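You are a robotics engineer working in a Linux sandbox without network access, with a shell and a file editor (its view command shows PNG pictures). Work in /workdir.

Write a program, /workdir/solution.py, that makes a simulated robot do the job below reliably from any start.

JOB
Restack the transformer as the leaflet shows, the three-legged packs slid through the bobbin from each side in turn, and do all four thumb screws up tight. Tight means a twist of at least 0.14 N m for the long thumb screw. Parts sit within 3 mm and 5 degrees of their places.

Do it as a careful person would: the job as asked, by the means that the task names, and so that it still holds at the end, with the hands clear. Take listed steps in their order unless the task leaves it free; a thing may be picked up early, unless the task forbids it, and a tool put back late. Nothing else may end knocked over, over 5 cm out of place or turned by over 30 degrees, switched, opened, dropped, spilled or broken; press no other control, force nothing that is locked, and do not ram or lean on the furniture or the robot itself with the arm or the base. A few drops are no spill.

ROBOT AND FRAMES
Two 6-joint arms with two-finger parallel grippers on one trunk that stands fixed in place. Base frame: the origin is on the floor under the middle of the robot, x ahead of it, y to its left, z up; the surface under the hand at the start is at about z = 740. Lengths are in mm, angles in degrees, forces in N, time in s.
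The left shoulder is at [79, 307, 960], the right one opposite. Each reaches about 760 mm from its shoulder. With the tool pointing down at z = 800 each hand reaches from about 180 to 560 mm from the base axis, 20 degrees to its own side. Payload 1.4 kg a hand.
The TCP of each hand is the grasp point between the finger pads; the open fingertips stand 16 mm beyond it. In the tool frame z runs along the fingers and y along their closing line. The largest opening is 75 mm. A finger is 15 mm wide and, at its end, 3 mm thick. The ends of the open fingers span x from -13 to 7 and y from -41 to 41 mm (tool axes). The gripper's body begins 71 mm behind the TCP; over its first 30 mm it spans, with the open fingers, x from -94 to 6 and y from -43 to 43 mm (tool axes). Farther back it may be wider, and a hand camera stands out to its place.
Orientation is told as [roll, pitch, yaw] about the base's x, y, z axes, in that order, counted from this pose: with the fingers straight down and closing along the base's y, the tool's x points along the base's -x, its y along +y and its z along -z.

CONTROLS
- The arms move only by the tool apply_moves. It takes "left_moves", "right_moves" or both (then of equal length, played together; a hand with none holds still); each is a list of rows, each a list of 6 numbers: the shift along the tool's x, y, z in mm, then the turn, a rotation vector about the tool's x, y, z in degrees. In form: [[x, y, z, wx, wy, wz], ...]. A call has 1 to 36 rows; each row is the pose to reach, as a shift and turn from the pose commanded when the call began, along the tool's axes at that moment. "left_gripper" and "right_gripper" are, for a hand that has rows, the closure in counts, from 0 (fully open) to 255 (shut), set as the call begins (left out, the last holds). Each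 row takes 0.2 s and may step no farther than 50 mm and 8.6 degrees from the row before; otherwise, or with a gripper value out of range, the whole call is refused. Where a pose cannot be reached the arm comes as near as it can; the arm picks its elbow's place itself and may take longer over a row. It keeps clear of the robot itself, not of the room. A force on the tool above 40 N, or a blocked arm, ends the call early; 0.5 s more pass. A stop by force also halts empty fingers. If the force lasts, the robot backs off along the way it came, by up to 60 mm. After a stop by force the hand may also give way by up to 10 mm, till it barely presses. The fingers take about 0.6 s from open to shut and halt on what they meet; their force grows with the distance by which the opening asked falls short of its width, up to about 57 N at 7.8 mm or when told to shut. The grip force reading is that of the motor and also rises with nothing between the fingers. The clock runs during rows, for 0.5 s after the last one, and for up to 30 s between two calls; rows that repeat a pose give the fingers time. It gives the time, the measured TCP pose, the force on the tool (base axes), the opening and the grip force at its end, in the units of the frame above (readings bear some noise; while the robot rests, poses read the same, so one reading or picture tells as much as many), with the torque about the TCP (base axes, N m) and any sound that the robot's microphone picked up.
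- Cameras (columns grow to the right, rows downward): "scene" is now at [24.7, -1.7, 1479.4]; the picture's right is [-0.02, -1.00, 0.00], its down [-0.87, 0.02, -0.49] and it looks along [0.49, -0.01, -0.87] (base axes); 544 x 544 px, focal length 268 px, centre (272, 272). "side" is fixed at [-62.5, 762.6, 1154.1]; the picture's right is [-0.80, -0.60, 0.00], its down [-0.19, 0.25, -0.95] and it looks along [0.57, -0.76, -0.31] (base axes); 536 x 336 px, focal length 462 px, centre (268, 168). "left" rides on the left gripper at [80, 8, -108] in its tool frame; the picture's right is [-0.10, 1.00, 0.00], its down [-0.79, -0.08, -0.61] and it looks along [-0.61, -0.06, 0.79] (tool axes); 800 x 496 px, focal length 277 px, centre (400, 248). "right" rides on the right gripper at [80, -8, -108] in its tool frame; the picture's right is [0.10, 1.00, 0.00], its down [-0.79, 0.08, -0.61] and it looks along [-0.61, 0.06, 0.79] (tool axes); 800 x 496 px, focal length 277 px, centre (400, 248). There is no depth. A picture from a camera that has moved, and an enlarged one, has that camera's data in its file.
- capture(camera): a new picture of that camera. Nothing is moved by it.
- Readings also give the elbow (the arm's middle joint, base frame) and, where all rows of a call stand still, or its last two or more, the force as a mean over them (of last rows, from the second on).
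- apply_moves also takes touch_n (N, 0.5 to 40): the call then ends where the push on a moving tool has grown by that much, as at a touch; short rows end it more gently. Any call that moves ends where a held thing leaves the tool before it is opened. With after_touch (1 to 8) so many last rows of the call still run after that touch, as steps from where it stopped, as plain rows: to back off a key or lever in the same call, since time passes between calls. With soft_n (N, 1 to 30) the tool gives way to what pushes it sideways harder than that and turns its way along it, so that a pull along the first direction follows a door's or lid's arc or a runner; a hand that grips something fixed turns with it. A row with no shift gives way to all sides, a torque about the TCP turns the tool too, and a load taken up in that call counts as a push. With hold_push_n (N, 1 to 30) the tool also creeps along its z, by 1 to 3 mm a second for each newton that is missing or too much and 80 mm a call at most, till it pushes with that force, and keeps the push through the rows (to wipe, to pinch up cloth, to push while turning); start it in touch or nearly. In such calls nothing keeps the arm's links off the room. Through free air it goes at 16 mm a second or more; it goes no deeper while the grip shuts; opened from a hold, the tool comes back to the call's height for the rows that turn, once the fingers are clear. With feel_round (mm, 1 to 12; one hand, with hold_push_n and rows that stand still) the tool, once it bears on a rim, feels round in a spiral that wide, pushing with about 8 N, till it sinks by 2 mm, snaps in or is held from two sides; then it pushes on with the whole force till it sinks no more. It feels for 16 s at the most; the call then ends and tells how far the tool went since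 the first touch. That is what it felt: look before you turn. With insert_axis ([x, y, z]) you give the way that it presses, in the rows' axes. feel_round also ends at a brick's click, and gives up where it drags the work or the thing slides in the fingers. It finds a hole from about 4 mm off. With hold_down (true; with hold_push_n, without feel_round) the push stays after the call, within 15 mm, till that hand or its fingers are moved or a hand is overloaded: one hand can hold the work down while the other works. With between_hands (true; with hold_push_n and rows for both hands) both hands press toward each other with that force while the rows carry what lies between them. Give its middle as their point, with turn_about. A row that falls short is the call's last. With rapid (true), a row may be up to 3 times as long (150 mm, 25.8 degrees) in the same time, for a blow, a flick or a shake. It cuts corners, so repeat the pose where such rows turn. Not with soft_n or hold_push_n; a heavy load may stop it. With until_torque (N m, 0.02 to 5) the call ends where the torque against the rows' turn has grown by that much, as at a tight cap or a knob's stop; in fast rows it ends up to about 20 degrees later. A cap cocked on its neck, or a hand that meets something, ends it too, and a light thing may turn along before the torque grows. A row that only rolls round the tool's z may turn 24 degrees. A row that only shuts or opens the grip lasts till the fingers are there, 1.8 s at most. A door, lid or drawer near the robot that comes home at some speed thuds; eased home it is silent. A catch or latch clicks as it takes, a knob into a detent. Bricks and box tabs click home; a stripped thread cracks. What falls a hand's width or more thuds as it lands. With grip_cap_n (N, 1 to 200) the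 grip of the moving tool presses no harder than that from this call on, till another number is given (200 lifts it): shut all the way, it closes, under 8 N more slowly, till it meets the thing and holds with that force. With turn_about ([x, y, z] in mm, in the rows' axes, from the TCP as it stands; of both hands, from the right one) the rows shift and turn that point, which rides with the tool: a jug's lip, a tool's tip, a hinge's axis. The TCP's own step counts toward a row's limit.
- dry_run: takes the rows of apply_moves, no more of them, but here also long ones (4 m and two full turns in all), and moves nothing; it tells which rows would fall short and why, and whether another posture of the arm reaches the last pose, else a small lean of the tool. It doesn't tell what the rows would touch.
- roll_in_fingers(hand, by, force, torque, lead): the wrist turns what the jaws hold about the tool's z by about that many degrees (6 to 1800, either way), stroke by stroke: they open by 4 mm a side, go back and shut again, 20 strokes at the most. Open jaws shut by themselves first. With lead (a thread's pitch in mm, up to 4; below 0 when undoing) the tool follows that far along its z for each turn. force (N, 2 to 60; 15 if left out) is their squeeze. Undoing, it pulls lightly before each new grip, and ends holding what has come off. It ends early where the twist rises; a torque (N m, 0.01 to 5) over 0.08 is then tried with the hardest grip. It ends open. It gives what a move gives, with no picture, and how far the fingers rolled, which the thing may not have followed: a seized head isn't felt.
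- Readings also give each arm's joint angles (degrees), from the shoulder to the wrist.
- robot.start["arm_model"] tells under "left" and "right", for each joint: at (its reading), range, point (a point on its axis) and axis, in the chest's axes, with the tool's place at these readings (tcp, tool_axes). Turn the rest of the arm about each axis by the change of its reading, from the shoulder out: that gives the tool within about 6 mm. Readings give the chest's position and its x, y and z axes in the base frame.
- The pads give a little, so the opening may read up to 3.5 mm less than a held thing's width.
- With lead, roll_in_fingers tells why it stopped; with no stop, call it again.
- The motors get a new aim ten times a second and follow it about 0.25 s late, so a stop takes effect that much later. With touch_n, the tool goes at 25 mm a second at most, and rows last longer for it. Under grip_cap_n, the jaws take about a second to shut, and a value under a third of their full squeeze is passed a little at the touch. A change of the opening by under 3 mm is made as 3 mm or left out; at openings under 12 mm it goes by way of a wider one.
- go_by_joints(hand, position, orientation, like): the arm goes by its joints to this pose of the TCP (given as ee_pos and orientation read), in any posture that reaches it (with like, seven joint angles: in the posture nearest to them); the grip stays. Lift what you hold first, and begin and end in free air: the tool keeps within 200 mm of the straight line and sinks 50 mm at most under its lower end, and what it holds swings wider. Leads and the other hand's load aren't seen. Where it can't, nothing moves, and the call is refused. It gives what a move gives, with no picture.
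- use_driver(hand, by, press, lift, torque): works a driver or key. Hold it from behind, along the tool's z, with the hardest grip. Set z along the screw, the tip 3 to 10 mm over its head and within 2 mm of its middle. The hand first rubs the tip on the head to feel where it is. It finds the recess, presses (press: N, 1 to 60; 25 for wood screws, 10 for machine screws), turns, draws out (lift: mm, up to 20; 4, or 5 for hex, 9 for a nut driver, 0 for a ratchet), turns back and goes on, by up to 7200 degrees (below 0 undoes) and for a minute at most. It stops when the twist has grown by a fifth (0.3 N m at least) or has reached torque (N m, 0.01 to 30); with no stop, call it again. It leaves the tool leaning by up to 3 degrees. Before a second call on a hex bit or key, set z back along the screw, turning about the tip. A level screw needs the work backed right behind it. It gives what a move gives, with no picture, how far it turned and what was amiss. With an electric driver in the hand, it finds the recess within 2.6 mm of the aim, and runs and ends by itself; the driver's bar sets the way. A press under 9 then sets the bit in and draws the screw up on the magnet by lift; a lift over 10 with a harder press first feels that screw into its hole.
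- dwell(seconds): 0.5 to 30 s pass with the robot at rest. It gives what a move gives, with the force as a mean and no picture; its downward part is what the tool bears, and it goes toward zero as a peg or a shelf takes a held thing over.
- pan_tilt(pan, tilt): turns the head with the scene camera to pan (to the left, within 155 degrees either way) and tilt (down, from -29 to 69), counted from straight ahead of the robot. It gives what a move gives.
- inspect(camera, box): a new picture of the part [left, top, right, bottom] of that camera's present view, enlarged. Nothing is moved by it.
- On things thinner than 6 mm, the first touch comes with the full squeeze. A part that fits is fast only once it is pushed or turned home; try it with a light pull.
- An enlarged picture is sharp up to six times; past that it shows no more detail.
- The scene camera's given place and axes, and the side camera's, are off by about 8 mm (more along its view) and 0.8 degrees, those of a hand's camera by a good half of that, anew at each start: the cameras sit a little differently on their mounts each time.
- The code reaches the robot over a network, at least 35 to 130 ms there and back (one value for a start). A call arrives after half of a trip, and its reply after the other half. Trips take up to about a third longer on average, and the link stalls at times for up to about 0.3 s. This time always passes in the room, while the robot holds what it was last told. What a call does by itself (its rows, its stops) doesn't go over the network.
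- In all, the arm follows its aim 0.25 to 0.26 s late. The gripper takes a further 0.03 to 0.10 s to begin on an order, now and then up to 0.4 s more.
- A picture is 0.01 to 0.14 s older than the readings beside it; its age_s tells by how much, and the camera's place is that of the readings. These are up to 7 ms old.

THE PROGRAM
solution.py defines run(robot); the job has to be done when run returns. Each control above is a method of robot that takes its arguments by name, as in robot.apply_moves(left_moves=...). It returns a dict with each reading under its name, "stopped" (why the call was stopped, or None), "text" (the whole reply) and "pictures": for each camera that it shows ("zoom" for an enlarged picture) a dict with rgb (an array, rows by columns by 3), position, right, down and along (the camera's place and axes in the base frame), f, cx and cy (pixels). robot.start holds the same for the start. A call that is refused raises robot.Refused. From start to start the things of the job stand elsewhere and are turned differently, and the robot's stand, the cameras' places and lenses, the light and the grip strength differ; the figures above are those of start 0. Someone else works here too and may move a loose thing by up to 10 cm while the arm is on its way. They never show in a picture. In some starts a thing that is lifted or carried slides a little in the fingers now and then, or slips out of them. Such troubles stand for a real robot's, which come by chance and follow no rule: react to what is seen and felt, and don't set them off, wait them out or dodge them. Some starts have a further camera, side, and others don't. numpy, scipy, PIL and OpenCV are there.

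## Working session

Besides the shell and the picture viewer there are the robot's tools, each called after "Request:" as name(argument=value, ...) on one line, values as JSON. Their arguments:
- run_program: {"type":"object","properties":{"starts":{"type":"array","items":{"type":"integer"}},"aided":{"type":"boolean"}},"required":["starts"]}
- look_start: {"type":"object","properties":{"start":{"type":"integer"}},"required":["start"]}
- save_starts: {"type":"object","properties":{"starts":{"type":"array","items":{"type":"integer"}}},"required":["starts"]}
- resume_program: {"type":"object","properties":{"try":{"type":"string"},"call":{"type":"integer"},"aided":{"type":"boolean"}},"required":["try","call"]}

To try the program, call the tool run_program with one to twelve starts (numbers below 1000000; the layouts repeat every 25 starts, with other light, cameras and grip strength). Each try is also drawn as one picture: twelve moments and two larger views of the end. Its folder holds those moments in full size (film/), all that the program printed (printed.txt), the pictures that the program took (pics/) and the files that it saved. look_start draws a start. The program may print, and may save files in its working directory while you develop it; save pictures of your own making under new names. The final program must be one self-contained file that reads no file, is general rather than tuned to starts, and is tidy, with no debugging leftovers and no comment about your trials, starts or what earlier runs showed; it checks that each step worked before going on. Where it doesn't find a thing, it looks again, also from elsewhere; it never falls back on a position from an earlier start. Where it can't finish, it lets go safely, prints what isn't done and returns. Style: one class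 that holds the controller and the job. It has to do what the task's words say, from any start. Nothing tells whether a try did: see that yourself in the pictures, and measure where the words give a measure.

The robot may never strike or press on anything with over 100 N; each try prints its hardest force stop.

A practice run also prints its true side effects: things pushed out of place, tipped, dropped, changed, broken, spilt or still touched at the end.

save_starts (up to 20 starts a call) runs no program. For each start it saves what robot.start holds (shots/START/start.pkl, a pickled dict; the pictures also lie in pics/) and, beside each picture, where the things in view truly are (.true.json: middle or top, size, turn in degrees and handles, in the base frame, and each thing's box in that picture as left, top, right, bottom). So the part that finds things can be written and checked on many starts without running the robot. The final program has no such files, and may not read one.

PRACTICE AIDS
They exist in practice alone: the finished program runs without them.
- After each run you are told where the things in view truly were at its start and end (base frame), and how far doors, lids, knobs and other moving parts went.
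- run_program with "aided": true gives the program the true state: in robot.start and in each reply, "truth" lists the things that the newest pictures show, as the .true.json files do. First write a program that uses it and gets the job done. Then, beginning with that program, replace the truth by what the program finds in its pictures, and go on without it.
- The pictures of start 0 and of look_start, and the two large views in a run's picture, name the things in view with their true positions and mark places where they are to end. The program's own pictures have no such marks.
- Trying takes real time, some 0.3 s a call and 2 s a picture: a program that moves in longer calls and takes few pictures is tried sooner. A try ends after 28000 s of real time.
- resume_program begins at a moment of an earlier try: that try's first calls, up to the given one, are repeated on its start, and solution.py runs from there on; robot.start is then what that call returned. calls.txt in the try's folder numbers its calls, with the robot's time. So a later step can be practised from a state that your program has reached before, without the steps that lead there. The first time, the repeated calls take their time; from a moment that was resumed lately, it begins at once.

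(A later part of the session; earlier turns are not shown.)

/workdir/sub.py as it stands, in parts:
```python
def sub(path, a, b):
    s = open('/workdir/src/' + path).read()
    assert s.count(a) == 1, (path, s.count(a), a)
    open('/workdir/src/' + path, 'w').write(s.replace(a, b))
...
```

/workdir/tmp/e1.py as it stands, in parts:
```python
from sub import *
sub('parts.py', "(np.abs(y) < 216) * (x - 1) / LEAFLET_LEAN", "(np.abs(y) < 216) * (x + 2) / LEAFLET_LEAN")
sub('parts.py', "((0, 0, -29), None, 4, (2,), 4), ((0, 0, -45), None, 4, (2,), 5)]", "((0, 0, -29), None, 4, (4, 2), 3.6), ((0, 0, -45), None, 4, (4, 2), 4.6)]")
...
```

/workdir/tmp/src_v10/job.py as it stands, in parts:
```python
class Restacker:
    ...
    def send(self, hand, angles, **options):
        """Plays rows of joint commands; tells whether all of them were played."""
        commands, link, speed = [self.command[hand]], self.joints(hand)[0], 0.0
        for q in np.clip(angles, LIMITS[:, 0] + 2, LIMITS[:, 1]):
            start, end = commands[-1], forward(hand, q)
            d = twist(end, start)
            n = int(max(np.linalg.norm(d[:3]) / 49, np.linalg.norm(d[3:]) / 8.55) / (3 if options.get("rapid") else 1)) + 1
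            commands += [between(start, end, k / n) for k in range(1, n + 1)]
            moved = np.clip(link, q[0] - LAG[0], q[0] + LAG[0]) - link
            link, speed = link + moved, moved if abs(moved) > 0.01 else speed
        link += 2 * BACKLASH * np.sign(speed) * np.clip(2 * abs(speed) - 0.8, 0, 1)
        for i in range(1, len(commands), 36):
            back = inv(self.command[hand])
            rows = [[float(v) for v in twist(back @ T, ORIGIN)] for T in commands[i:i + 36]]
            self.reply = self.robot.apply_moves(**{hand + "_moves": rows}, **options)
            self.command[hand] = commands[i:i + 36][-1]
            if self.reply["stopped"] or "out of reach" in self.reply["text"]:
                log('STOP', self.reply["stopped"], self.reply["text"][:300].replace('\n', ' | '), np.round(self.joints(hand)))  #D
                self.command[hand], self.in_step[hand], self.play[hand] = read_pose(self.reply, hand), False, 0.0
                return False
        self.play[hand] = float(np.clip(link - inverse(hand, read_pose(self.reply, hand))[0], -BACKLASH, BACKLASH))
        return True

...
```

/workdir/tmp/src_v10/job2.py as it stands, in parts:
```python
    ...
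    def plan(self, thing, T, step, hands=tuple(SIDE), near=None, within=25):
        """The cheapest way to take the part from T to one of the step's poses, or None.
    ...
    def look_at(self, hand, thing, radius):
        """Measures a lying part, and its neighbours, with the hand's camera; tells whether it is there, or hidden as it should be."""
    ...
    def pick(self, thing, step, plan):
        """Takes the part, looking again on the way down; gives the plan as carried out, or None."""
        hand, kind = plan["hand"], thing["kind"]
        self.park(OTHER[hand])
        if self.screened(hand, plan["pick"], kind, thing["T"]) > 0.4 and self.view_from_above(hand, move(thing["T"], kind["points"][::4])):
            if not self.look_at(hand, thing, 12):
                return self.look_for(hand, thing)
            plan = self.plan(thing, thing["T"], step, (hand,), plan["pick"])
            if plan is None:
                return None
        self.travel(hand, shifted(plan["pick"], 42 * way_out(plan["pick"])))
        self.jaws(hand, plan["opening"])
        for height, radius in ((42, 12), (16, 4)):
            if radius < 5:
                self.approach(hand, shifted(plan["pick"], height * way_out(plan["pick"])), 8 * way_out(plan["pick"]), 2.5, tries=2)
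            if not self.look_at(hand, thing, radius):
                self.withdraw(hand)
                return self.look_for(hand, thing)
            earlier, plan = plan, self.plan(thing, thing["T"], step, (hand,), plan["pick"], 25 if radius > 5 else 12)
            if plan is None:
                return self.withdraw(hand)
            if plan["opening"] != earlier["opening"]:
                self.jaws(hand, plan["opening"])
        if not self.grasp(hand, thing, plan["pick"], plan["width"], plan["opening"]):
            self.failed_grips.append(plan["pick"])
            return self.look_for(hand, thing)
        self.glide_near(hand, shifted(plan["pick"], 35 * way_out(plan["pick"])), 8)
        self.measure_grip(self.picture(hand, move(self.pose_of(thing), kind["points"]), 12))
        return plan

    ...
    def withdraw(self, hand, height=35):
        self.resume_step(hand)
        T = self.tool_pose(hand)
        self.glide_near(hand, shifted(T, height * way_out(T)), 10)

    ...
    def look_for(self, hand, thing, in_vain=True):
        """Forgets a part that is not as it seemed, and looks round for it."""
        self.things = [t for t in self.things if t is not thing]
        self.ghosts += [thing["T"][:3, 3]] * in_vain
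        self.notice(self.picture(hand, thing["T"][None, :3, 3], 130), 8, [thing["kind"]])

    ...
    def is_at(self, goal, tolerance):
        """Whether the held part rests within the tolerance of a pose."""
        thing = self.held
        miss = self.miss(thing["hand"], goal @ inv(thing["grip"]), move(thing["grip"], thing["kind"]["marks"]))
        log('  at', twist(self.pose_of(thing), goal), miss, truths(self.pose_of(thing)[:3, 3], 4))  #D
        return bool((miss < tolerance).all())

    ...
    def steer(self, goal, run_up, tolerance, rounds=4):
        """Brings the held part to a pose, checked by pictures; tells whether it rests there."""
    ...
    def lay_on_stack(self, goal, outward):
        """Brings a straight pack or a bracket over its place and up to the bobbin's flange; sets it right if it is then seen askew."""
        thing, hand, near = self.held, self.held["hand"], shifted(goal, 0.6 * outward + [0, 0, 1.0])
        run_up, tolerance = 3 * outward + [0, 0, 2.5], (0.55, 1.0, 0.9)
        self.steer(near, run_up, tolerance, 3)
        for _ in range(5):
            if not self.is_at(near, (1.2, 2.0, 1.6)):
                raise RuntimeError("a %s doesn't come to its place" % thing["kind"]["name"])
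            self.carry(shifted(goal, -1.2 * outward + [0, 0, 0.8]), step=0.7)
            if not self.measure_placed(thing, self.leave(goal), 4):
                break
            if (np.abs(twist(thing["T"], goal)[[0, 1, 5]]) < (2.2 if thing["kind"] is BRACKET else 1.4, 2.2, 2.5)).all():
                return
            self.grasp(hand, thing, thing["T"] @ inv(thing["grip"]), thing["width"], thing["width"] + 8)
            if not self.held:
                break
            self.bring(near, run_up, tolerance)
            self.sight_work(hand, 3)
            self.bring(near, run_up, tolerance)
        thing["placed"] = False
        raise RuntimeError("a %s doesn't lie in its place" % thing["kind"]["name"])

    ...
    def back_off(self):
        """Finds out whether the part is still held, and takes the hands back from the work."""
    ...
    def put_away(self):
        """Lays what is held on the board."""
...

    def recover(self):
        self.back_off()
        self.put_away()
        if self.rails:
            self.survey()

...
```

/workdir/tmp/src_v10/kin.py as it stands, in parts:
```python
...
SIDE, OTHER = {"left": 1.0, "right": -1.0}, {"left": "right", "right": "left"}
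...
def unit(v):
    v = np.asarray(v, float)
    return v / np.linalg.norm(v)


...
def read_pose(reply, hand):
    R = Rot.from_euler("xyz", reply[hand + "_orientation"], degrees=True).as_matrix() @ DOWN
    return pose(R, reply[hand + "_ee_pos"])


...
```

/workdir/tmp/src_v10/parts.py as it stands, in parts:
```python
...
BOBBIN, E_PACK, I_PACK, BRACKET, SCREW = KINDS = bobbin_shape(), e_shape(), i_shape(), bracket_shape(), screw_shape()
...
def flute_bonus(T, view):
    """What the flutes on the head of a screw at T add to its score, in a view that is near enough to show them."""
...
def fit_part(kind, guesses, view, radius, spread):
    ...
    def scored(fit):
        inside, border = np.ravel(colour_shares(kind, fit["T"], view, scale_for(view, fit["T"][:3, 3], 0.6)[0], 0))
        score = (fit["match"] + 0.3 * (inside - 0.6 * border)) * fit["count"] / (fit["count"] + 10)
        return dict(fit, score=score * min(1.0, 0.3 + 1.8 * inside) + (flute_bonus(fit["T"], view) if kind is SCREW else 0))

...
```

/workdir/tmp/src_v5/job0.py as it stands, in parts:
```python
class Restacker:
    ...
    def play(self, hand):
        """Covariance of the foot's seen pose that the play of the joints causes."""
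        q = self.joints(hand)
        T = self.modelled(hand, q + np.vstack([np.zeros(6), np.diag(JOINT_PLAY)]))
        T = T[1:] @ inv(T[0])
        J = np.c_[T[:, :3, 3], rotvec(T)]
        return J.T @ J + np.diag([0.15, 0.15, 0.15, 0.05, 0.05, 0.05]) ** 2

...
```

```bash
cd /workdir && cat sub.py; cat off.py; cat t90.py; cat t91.py; cat t88.py; sed -n '/^def strain/,/^$/p;/^def reserve/,/^$/p' src/kin.py; sed -n '/^def trusted/,/^$/p;/^def evidence/,/^$/p;/^def crop/,/^$/p;/^def hidden/,/^$/p;/^def in_line/,/^$/p;/^def seen_edges/,/^$/p' src/vis.py
```

```text
def sub(path, a, b):
    s = open('/workdir/src/' + path).read()
    assert s.count(a) == 1, (path, s.count(a), a)
    open('/workdir/src/' + path, 'w').write(s.replace(a, b))
def between_marks(path, a, b, new):
    s = open('/workdir/src/' + path).read()
    i = s.index(a)
    j = s.index(b, i) if b else len(s)
    open('/workdir/src/' + path, 'w').write(s[:i] + new + s[j:])
# offline helper: loads the built program's definitions and a saved state
import os,sys
os.chdir('/workdir/tmp')
exec(open('/workdir/dev.py').read())
for _f in ('job','job2','job3'):
    pass
exec(compile(''.join(open(f'/workdir/src/{f}.py').read() for f in ('job','job2','job3','devtail') if os.path.exists(f'/workdir/src/{f}.py')),'jobs','exec'))
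_LOG=sys.stdout
def keep(*a,**k): pass
def trace(*a,**k): pass
def state(run,name):
    return restore(None,glob.glob(f'/workdir/runs/{run}/state_*{name}.pkl')[0])
exec(open('/workdir/off.py').read())
def log(*a): pass
run='045_start105'; ims=[]
for v in views(run):
    if v['call'] in (444,447) and v['tag']=='left':
        im=draw(v,[(SCREW,pose(None,(27.5,-22,58.8)))],gain=1.2)
        c=project(v,np.array([15,-10,35.]))[0].astype(int); h=int(70*v['f']/project(v,np.array([15,-10,35.]))[1]); sl=np.s_[max(c[1]-h,0):c[1]+h,max(c[0]-h,0):c[0]+h]
        ims+=[cv2.resize(im[sl],(500,500),interpolation=cv2.INTER_AREA)]
show(ims,2)
exec(open('/workdir/off.py').read())
def log(*a): pass
run='045_start123'; job=state(run,'p17'); ims=[]; done=set()
for v in views(run):
    if v['call'] in (664,668,683,685,696,699,714,733) and v['tag']=='look' and v['call'] not in done:
        done.add(v['call'])
        job.things=[dict(t,kind=KINDS[t['kind']]) for t in v['things']]
        th=[t for t in job.things if not t['placed'] and t['T'][1,3]>50][0]
        part=crop(v,th['T'][:3,3],87,job.known_solids(th))
        free=dict(part)
        gs=[shifted(pose(turn('z',90+a)@turn('y',90+b),th['T'][:3,3]),d*unit(v['T'][:3,3]-th['T'][:3,3])) for a in (-20,-15,-10,-5,0,5) for b in (-7,0,7) for d in (0,10,20)]
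        fits=[refine(SCREW,T,[part],(8,8,8,6,6,8)) for T in search(SCREW,gs,part,15,keep=10)]
        f=max(fits,key=evidence); f=polish(SCREW,f,[part],(8,8,8,6,6,8),f['T'])
        print(v['call'],'eye',v['T'][:3,3].round(),'prior',th['T'][:3,3].round(),'free',f['T'][:3,3].round(1),move(f['T'],(0,0,-60)).round(1),round(f['match'],2),f['count'],'settled',job.settled(SCREW,f['T'],v)[:3,3].round(), 'sd',np.sqrt(np.diag(np.linalg.inv(f['info'])))[:3].round(1))
        im=draw(v,[(FIXTURE,job.board),(SCREW,f['T'])],gain=1.4); im=cv2.resize(im,(700,int(700*im.shape[0]/im.shape[1])),interpolation=cv2.INTER_AREA); cv2.putText(im,str(v['call']),(5,25),0,0.8,(255,255,0),2); ims.append(im)
show(ims,2)
print(twist(job.board,ORIGIN),twist(job.leaflet,ORIGIN))
exec(open('/workdir/off.py').read())
def log(*a): pass
run='045_start'+sys.argv[1]; calls=[int(c) for c in sys.argv[3:]]; kind=KINDS[int(sys.argv[2])]
job=state(run,'p1'); ims=[]
for v in views(run):
    if v['call'] in calls and v['tag']=='look':
        job.things=[dict(t,kind=KINDS[t['kind']]) for t in v['things']]
        th=min([t for t in job.things if not t['placed'] and t['kind'] is kind],key=lambda t:np.linalg.norm(project(v,move(t['T'],t['kind']['points']).mean(0))[0]-np.array(v['rgb'].shape[1::-1])/2))
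        part=crop(v,th['T'][:3,3],87,job.known_solids(th)); sc=scale_for(v,th['T'][:3,3],0.6)[0]
        f0=refine(kind,th['T'],[part],(4,4,2,5,5,8))
        print(v['call'],f0['match'],f0['count'],np.ravel(colour_shares(kind,f0['T'],part,sc,0)), job.refit(th,v,6)[0])
        ims+=[draw(v,[(kind,f0['T'])],gain=1.2),(colour_map(v,kind['colour'],1.0)*255).astype(np.uint8)]
show(ims,2)
def reserve(q):
    """Degrees left to the nearest joint limit; a nearly straight elbow, or a hand near the trunk, counts as near."""
    limits = np.minimum(q - LIMITS[:, 0], LIMITS[:, 1] - q).min(-1)
    return np.minimum(limits, np.minimum((q[..., 2] - 24) / 2, trunk_gap(q) / 5))

def strain(q):
    return 4 * np.exp(-reserve(q) / 8)

def in_line(solids, eye, centre, radius):
    """The solids that may stand between the eye and a ball."""
    kept = []
    for item in solids:
        middle = item[0].mean(0)
        share = np.clip((middle - eye) @ (centre - eye) / ((centre - eye) @ (centre - eye)), 0, 1)
        if np.linalg.norm(eye + share * (centre - eye) - middle) < np.linalg.norm(item[0] - middle, axis=1).max() + radius * share:
            kept.append(item)
    return kept

def hidden(points, eye, solids):
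    """Which points lie behind one of the solids, seen from the eye."""
    if not len(solids) or not len(points):
        return np.zeros(len(points), bool)
    planes = np.concatenate([s[1] for s in solids])
    a = (points @ planes[:, :3].T + planes[:, 3]).reshape(len(points), -1, FACES)
    b = (planes[:, :3] @ eye + planes[:, 3]).reshape(1, -1, FACES) - a
    t = -a / np.where(np.abs(b) < 1e-9, 1e-9, b)
    enter = np.where(b < 0, t, 0).max(2)
    leave = np.where(b >= 0, t, 1).min(2)
    return (enter < leave).any(1)

def seen_edges(model, T, view):
    """The model's edge samples that the view should show, in the model's frame."""
    eye = move(inv(T), view["T"][:3, 3])
    E = [model["edges"]]
    for base, r0, r1, height, weight in model["rounds"]:
        sight = eye - base
        tangent = (r0 + (r1 - r0) * sight[2] / height) / max(np.hypot(sight[0], sight[1]), 1)
        for sign in (1, -1) if abs(tangent) < 0.95 else ():
            out = turn("z", bearing(sight) + sign * np.degrees(np.arccos(tangent)))[:, 0]
            E.append(line(base + r0 * out, base + r1 * out + [0, 0, height], unit(sight), out, weight, min(1.2, height / 6)))
    E = np.vstack(E)
    ray = eye - E[:, :3]
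    ray /= np.linalg.norm(ray, axis=1)[:, None]
    facing = np.c_[(ray * E[:, 6:9]).sum(1), (ray * E[:, 9:12]).sum(1)]
    E = E[(facing.max(1) > 0.08) & ((E[:, 12] > 0) | (facing.min(1) < 0))]
    E[:, 12] = np.abs(E[:, 12])
    uv, depth = project(view, move(T, E[:, :3]))
    h, w = view["rgb"].shape[:2]
    E = E[(depth > 20) & (uv[:, 0] > 3) & (uv[:, 0] < w - 4) & (uv[:, 1] > 3) & (uv[:, 1] < h - 4)]
    E = E[~hidden(E[:, :3], eye, model["solids"])]
    return E[~hidden(move(T, E[:, :3]), view["T"][:3, 3], view["cover"])]

def crop(view, centre, radius, cover=()):
    """The part of the view round a ball, with more solids that may stand in its way."""
    uv, depth = project(view, centre)
    half, size = radius * view["f"] / max(depth, 40), view["rgb"].shape[1::-1]
    low = np.clip(uv - half, 0, np.subtract(size, 16)).astype(int)
    high = np.clip(uv + half, low + 16, size).astype(int)
    part = dict(view, rgb=view["rgb"][low[1]:high[1], low[0]:high[0]], c=view["c"] - low, cache={})
    part["cover"] = in_line(view["cover"] + list(cover), view["T"][:3, 3], centre, radius)
    return part

def evidence(fit):
    """How many more of a fit's samples lie on edges than would by chance."""
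    return (fit["match"] - 0.25) * fit["count"]

def trusted(fit):
    """Whether a fit of the work is more than chance; the more samples it has, the smaller a share of them need match."""
    return fit["match"] > 0.25 + 0.17 * min(1.0, np.sqrt(200 / max(fit["count"], 1)))
```

```bash
cd /workdir && ./tr.sh 045 123 | cut -c1-220 | head -40; cat lr.sh; cat tr.sh
```

```text
1 123 [ 868 c 248 t 396] TROUBLE a straight pack doesn't come to its place 
1 123 [3252 c 808 t1523] END 17
#!/bin/bash
# usage: lr.sh RUN from to [pattern] : log lines of a call range, compact
grep "^\[" /workdir/runs/$1/log.txt | sed 's/np.float64//g; s/array//g' | awk -v a=$2 -v b=$3 '{s=$0; sub(/^[^c]*c */,"",s); n=s+0; if(n>=a&&n<=b){t=$0; sub(/^[^\]]*\] */,"",t); print n, t}}' | sed -E 's/([0-9]\.[0-9])[0-9]+/\1/g; s/  +/ /g; s/\[ /[/g' | grep -E "${4:-.}" | grep -v "^[0-9]* again" | cut -c1-${W:-130}
#!/bin/bash
# usage: tr.sh BATCH starts... : troubles and ends
b=$1; shift
for s in "$@"; do grep -E "TROUBLE|END|Error|STOP|SOUND|REFUSED" runs/${b}_start$s/log.txt | sed "s/ cpu *[0-9]*//; s/\['.*//; s/\[\]//; s/  */ /g; s/^/$s /" | cut -c1-${W:-120} | uniq -f 6 -c | sed 's/^ *//' | head -${N:-10}; done
```

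```bash
cd /workdir && python3 - <<'E'
from sub import *
sub('job.py','''                self.command[hand], self.in_step[hand], self.play[hand] = read_pose(self.reply, hand), False, 0.0
                return False''','''                for either in SIDE:
                    self.command[either], self.in_step[either], self.play[either] = read_pose(self.reply, either), False, 0.0
                return False''')
sub('job.py','''        """Plays rows of joint commands; tells whether all of them were played."""''','''        """Plays rows of joint commands; tells whether all of them were played. A stop resets the commands of both arms."""''')
sub('job2.py','''    def recover(self):
        self.back_off()
        self.put_away()
''','''    def recover(self):
        self.back_off()
        self.in_step = {hand: False for hand in SIDE}
        self.put_away()
''')
sub('job2.py','''            if not self.is_at(near, (1.2, 2.0, 1.6)):
                raise''','''            if not (self.is_at(near, enough) or self.steer(near, run_up, enough)):
                raise''')
sub('job2.py','''        run_up, tolerance = 3 * outward + [0, 0, 2.5], (0.55, 1.0, 0.9)
''','''        run_up, tolerance, enough = 3 * outward + [0, 0, 2.5], (0.55, 1.0, 0.9), (1.2, 2.0, 1.6)
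''')
sub('job2.py','''            if not self.look_at(hand, thing, radius):
                self.withdraw(hand)
                return self.look_for(hand, thing)''','''            if not self.look_at(hand, thing, radius):
                self.failed_grips.append(plan["pick"])
                self.withdraw(hand)
                return self.look_for(hand, thing)''')
sub('parts.py','''        return dict(fit, score=score * min(1.0, 0.3 + 1.8 * inside) + (flute_bonus(fit["T"], view) if kind is SCREW else 0))''',
'''        if kind is BOBBIN:  # a flange hides the coil
            inside = max(inside, abs(unit(fit["T"][:3, 3] - view["T"][:3, 3]) @ fit["T"][:3, 1]) - 0.3)
        return dict(fit, score=score * min(1.0, 0.3 + 1.8 * inside) + (flute_bonus(fit["T"], view) if kind is SCREW else 0))''')
E
export OMP_NUM_THREADS=1; python3 t88.py 121 0 52 54; W=170 ./lr.sh 045_start123 600 760 "STEP|ASIDE|refit th|anew|found|options|gripped|board|TROUBLE" | head -120
```

```text
52 0.559862249711077 285 [0.25 0.  ] 0.6363727
54 0.4694717011626726 276 [0.12 0.07] 0.54919875
605 options 0 []
605 options 1 [13.5]
605 options 2 [13.5]
605 options 3 [13.5, 7.8, 7.5, 15.5]
605 ASIDE thumb screw right 6.5 [143.9 -45.1 -13. 45.5 74.1 -51.1] [27. 70. 54. 6. 92. -3.] [48. 48. 84. 33. 74. -71.]
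609 board 0.3 321 [3.0 -4.4 -1.7 0.1 -0.0 -0.1]
609 refit thumb screw 0.6 126 [-14.2 -8.9 -0.4 -0.4 -0.1 0.7 ]
609 refit thumb screw 0.7 125 [2.8 -6.2 -0.8 -3.1 1.5 1.9]
611 board 0.4 335 [-1.5 0.6 -0.8 -0.0 0. 0.1]
611 refit thumb screw 0.6 130 [-0.2 0.7 -0.0 -0.3 -0.2 -0.6]
613 gripped 10.9 57.1
621 options 0 [1.0]
621 STEP thumb screw left 1.0 [-125.0 29.0 -10.7 -47.8 62.1 -12.6] [-29. 52. 79. 56. 93. -59.] [-21. 38. 117. -42. 112. 7.]
625 board 0.5 349 [-2.4 0.8 -0.5 0.3 0.0 0.1]
625 refit thumb screw 0.8 141 [-1.8 1.4 -0.0 -0.5 1.2 1.2]
627 board 0.6 439 [-0.3 -0.4 -0.8 -0.0 0. -0.1]
627 refit thumb screw 0.8 141 [0.0 -0.0 -0.1 0.5 -0.9 0.0]
632 gripped 16.2 56.5
660 options 0 []
660 options 1 []
660 options 2 []
660 options 3 [8.1, 15.5]
660 ASIDE thumb screw left 7.1 [162.7 133.7 -25. -50.9 82.3 48.4] [-10. 70. 52. 18. 101. 10.] [-39. 30. 121. 0. 88. 24.]
664 board 0.6 151 [3.2 7.7 -2.1 0.0 -0.0 -0.0]
664 refit thumb screw 0.6 127 [-0.8 1.1 -0.1 -0.8 0.3 6.3]
664 anew 0.6 [-18.0 15.3 13.6 23.6 0.6 56.8]
668 board 0.5 183 [-1.6 -0.5 -0.2 -0.0 -0.0 -0.0]
668 refit thumb screw 0.5 54 [3.5 -4.5 0.0 -1.0 -1.2 2.4]
673 gripped 0.0 42.7
676 refit thumb screw 0.5 123 [-0.4 -7.7 0.4 0.6 0.9 -8.4]
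676 found thumb screw 0.6 [150.1 151.9 -12.9 -69.5 43.5 97.9] 1 -1 1
676 options 0 [13.3]
676 options 1 [13.3, 9.2]
676 ASIDE thumb screw left 6.2 [150.1 151.9 -12.9 -69.5 43.5 97.9] [-5. 72. 46. 35. 121. 60.] [-42. 40. 123. -31. 104. 9.]
679 board 0.5 144 [0.4 3.2 -0.9 -0.0 0.0 0.1]
679 refit thumb screw 0.6 56 [1.7 -1.6 0.1 1.8 0.6 -1.9]
679 anew 0.7 [12.1 -24.0 -12.9 -26.6 0.2 -48.7]
680 options 0 []
680 options 1 []
680 options 2 []
680 options 3 [17.1, 11.9]
680 ASIDE thumb screw left 6.9 [161.6 129.1 -25. -56.0 79.9 53.3] [-11. 74. 44. 24. 96. 5.] [-38. 32. 119. 3. 87. 25.]
683 board 0.6 159 [0.7 2.7 1.2 0.0 -0.0 -0.1]
683 refit thumb screw 0.5 126 [0.6 0.2 -0.1 -1.3 0.5 -2.9 ]
683 anew 0.6 [-1. 0.2 0.9 -4.3 1.6 -6.7]
685 board 0.5 139 [-0.4 -0.2 -0.3 0.0 0. -0.0]
685 refit thumb screw 0.6 139 [5.8 0.5 0.0 -1.6 0.6 -1.7]
690 gripped 0.0 43.4
693 found thumb screw 0.6 [162.1 129.6 -25. -61.5 77.2 58.5] 1 -1 1
693 found thumb screw 0.5 [149.1 150.1 -12.3 -65.6 67.2 70.0] 1 -1 0
693 found thumb screw 0.5 [205.7 -237.3 -25. 79.7 111.3 -35.4] 0 -1 0
693 options 0 []
693 options 1 []
693 options 2 []
693 options 3 [17.1, 11.2]
693 ASIDE thumb screw left 8.2 [162.1 129.6 -25. -61.5 77.2 58.5] [-12. 68. 55. 18. 91. -1.] [-48. 46. 88. 33. 96. 72.]
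696 board 0.4 172 [-0.4 2.9 0.3 -0.0 -0.0 -0.0]
696 refit thumb screw 0.6 127 [9.7 -2.4 0.9 -2.3 0.3 2.7]
699 board 0.4 160 [-1.1 0.1 -2.5 0.0 -0. -0.0]
699 refit thumb screw 0.5 126 [0.1 0.2 0.5 0.0 -0.0 -2.5]
701 gripped 0.0 44.0
704 found thumb screw 0.6 [154.2 130.4 -12.2 -83.5 30.5 116.2] 0 -1 1
704 options 0 [10.4]
704 options 1 [10.4, 5.3]
704 ASIDE thumb screw left 4.3 [154.2 130.4 -12.2 -83.5 30.5 116.2] [-8. 72. 46. 29. 110. 25.] [-41. 39. 124. -30. 104. 10.]
707 board 0.6 129 [2.7 -0.4 2.8 -0.0 0. 0.0]
707 refit thumb screw 0.3 56 [-10.4 7.9 -0.4 -0.4 0.3 -0.5]
707 anew 0.6 [19.2 -11.2 -11.1 -9.2 -4.4 -35.8]
708 options 0 [15.8]
708 options 1 [15.8, 13.4]
708 options 2 [15.8, 13.4]
708 options 3 [15.8, 13.4, 17.1, 11.5]
708 ASIDE thumb screw left 8.5 [175.7 117.1 -25. -71.0 63.1 76.2] [-16. 76. 42. 19. 71. -15.] [-35. 30. 124. -4. 94. 25.]
711 board 0.4 158 [3.7 -1.9 -2.5 0.0 0.3 -0.0]
711 refit thumb screw 0.4 125 [-2.8 1.0 -0.0 -0.3 0.0 0.7]
711 anew 0.5 [-5.9 -0.6 2.6 1.1 8.0 152.9 ]
714 board 0.4 170 [-0.8 0.1 -1.5 -0.0 0. 0.0]
714 refit thumb screw 0.6 127 [-7.5 1.6 0.7 0.1 -0.1 -0.9 ]
719 gripped 0.0 43.6
722 found thumb screw 0.5 [180.3 124.9 -25. 70.1 65.9 -72.9] 3 -1 1
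722 found thumb screw 0.5 [152.6 125.7 -9.7 77.7 36.5 -111.3] 0 -1 1
722 options 0 [5.9]
722 STEP thumb screw left 5.9 [152.6 125.7 -9.7 77.7 36.5 -111.3] [-14. 74. 39. 46. 98. 105.] [-21. 31. 129. -43. 113. 8.]
725 board 0.3 178 [0.7 2.2 0.9 -0.0 -0.1 0.0]
725 refit thumb screw 0.3 120 [0.4 18.8 -0.0 0. 0.1 -6.2]
725 anew 0.4 [1.5 9.8 -14.8 -8.2 -18.0 -139.6]
727 found thumb screw 0.5 [157.1 141.8 -25. -58.9 77.3 57.0] 0 -1 1
727 options 0 []
727 options 1 []
727 options 2 []
727 options 3 [17.1, 7.5]
727 ASIDE thumb screw left 6.5 [157.1 141.8 -25. -58.9 77.3 57.0] [-12. 69. 52. 20. 92. 2.] [-40. 31. 117. 5. 87. 23.]
730 board 0.5 118 [1.8 9.4 -1.8 0.0 0.0 -0.0]
730 refit thumb screw 0.5 126 [18.4 -4.4 0.2 -3.1 0.6 5.9]
730 anew 0.5 [-7.0 -10.3 15.0 20.9 4.0 50.0]
733 board 0.4 163 [-1.3 0.3 -2.2 0.0 -0.0 -0.0]
733 refit thumb screw 0.6 127 [-2.8 4.5 1.3 1.2 -0.1 1.7]
736 gripped 0.0 43.4
739 found thumb screw 0.6 [182.3 127.4 -25. -70.6 67.6 71.3] 2 -1 1
739 options 0 [19.1]
739 options 1 [19.1, 16.7]
739 options 2 [19.1, 16.7]
739 options 3 [19.1, 16.7, 17.1, 14.8]
739 ASIDE thumb screw left 9.8 [182.3 127.4 -25. -70.6 67.6 71.3] [-15. 72. 50. 14. 76. -12.] [-50. 46. 89. 26. 90. 41.]
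742 board 0.4 156 [0.2 4.0 -0.3 0.0 0.0 -0.0]
742 refit thumb screw 0.5 126 [-0.1 4.8 -0.1 -1.8 0. -4.2]
742 anew 0.5 [-4.5 7.5 2.2 5.4 0.8 10.3]
744 board 0.3 148 [-0.9 -0.0 -2.1 0.0 0. -0.0]
744 refit thumb screw 0.6 127 [-10.9 -0.8 0.2 0.4 0.0 1.4 ]
747 gripped 0.0 44.0
750 found thumb screw 0.7 [181.7 130.2 -25. -71.4 67.8 71.4] 4 -1 1
750 found thumb screw 0.6 [151.5 136.9 -10.8 -79.8 26.1 123.3] 2 -1 1
750 found thumb screw 0.5 [184.6 152.8 -25. -68.3 69.9 68.3 ] 1 -1 0
750 options 0 [14.8]
750 options 1 [14.8, 10.1]
750 ASIDE thumb screw left 5.1 [151.5 136.9 -10.8 -79.8 26.1 123.3] [-12. 70. 48. 31. 96. 32.] [-41. 39. 121. -25. 104. 10.]
753 board 0.5 106 [2.4 -1.8 1.2 -0.1 -0.0 0.2]
753 refit thumb screw 0.4 78 [-10.5 4.9 -0.0 -0.0 -0.0 2.6]
753 anew 0.5 [7.1 -8.8 -15.0 -15.0 -5.9 -61.1]
754 options 0 []
```

```bash
cd /workdir && export OMP_NUM_THREADS=1; python3 t91.py; ls runs/045_start123 | head -30; ls shots | head -40; cat t84.py
```

```text
664 eye [ 31. 201.  55.] prior [163. 134. -25.] free [161.4 133.8 -25.1] [150.3  74.9 -26.4] 0.43 152 settled [161. 134. -25.] sd [1.1 0.6 0.7]
668 eye [ 56. 241.  46.] prior [145. 149. -11.] free [147.8 151.6 -17.5] [132.2  93.7 -15.8] 0.34 145 settled [141. 158. -13.] sd [1.2 1.1 0.7]
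683 eye [ 37. 181.  59.] prior [162. 129. -25.] free [154.9 131.1 -20.6] [148.   71.8 -26. ] 0.44 147 settled [161. 128. -25.] sd [1.1 0.4 0.7]
685 eye [ 37. 182.  35.] prior [162. 129. -25.] free [154.8 131.7 -22. ] [158.   72.1 -27.9] 0.47 149 settled [161. 129. -25.] sd [1.4 0.5 0.6]
696 eye [ 20. 170.  61.] prior [162. 130. -25.] free [160.2 128.2 -26.6] [163.2  68.6 -33.4] 0.43 148 settled [158. 129. -25.] sd [1.6 0.4 0.9]
699 eye [ 30. 133.  28.] prior [174. 127. -25.] free [154.6 130.2 -19.3] [159.3  70.4 -20.3] 0.4 126 settled [169. 130. -25.] sd [1.8 0.4 0.7]
714 eye [ 41. 143.  29.] prior [175. 117. -25.] free [179.6 124.1 -29.3] [177.4  64.2 -28.1] 0.47 127 settled [169. 126. -25.] sd [1.9 0.5 0.8]
733 eye [ 43. 162.  30.] prior [176. 137. -25.] free [172.5 142.  -23.4] [169.4  82.1 -22. ] 0.5 127 settled [176. 141. -25.] sd [1.3 0.4 0.6]
[0. 0. 0. 0. 0. 0.] [188.   4. -34.   0.   0.   0.]
calls.txt
film
film.png
log.txt
pics
printed.txt
solution.py
state_0045_p1.pkl
state_0067_p2.pkl
state_0093_p3.pkl
state_0147_p4.pkl
state_0170_p5.pkl
state_0225_p6.pkl
state_0297_p7.pkl
state_0334_p8.pkl
state_0359_p9.pkl
state_0396_p10.pkl
state_0412_p11.pkl
state_0452_p12.pkl
state_0501_p13.pkl
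state_0531_p14.pkl
state_0547_p15.pkl
state_0605_p16.pkl
state_0660_p17.pkl
views.pkl
0
1
10
11
2
3
4
5
6
7
8
9
exec(open('/workdir/off.py').read())
def log(*a): pass
def looks(run):
    job=state(run,'p1'); done=set()
    for v in views(run):
        if v['tag']=='look' and v['call'] not in done:
            done.add(v['call'])
            job.things=[dict(t,kind=KINDS[t['kind']]) for t in v['things']]
            mid=on_level(v,np.array(v['rgb'].shape[1::-1])/2,BOARD_Z)
            th=min([t for t in job.things if not t['placed']],key=lambda t:np.linalg.norm(project(v,move(t['T'],t['kind']['points']).mean(0))[0]-np.array(v['rgb'].shape[1::-1])/2))
            yield job,v,th
if __name__=='__main__':
  ims=[]
  for a in sys.argv[1:]:
    run,calls=a.split(':'); calls=[int(c) for c in calls.split(',')]
    for job,v,th in looks('044_start'+run):
        if v['call'] not in calls: continue
        part=crop(v,th['T'][:3,3],87,job.known_solids(th)); sc=scale_for(v,th['T'][:3,3],0.6)[0]
        f0=refine(SCREW,th['T'],[part],(4,4,2,5,5,8)); f0=polish(SCREW,f0,[part],(4,4,2,5,5,8),f0['T'])
        s1,T1=job.refit(th,v,12)
        uv=project(v,th['T'][:3,3])[0]; f2=fit_lying(SCREW,uv,v,job.known_solids(th),job.board,job.leaflet); T2=job.settled(SCREW,f2.get('T',T1),v)
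        tr=[np.r_[np.array(t['centre'])-v['foot'],t['tilt']] for t in v['truth'] if 'long' in t['name'] and np.linalg.norm(np.array(t['centre'])-v['foot']-th['T'][:3,3])<45]
        d=lambda T:(move(T,(0,0,-27)).round(),round(np.degrees(np.arccos(T[2,2]))))
        print(run,v['call'],'prior %.2f'%f0['match'],np.ravel(colour_shares(SCREW,f0['T'],part,sc,0)).round(2),'refit %.2f'%s1,d(T1),'anew %.2f'%f2['score'],d(T2),tr)
        im=draw(v,[(SCREW,f0['T']),(SCREW,T1),(SCREW,T2)],gain=1.4); cm=colour_map(v,'steel',1.0)
        c=project(v,move(th['T'],(0,0,-25)))[0].astype(int); h=int(55*v['f']/project(v,th['T'][:3,3])[1]); sl=np.s_[max(c[1]-h,0):c[1]+h,max(c[0]-h,0):c[0]+h]
        ims+=[cv2.resize(im[sl],(350,350),interpolation=cv2.INTER_AREA),cv2.resize((cm[sl]*255).astype(np.uint8),(350,350))]
  show(ims,4)
```

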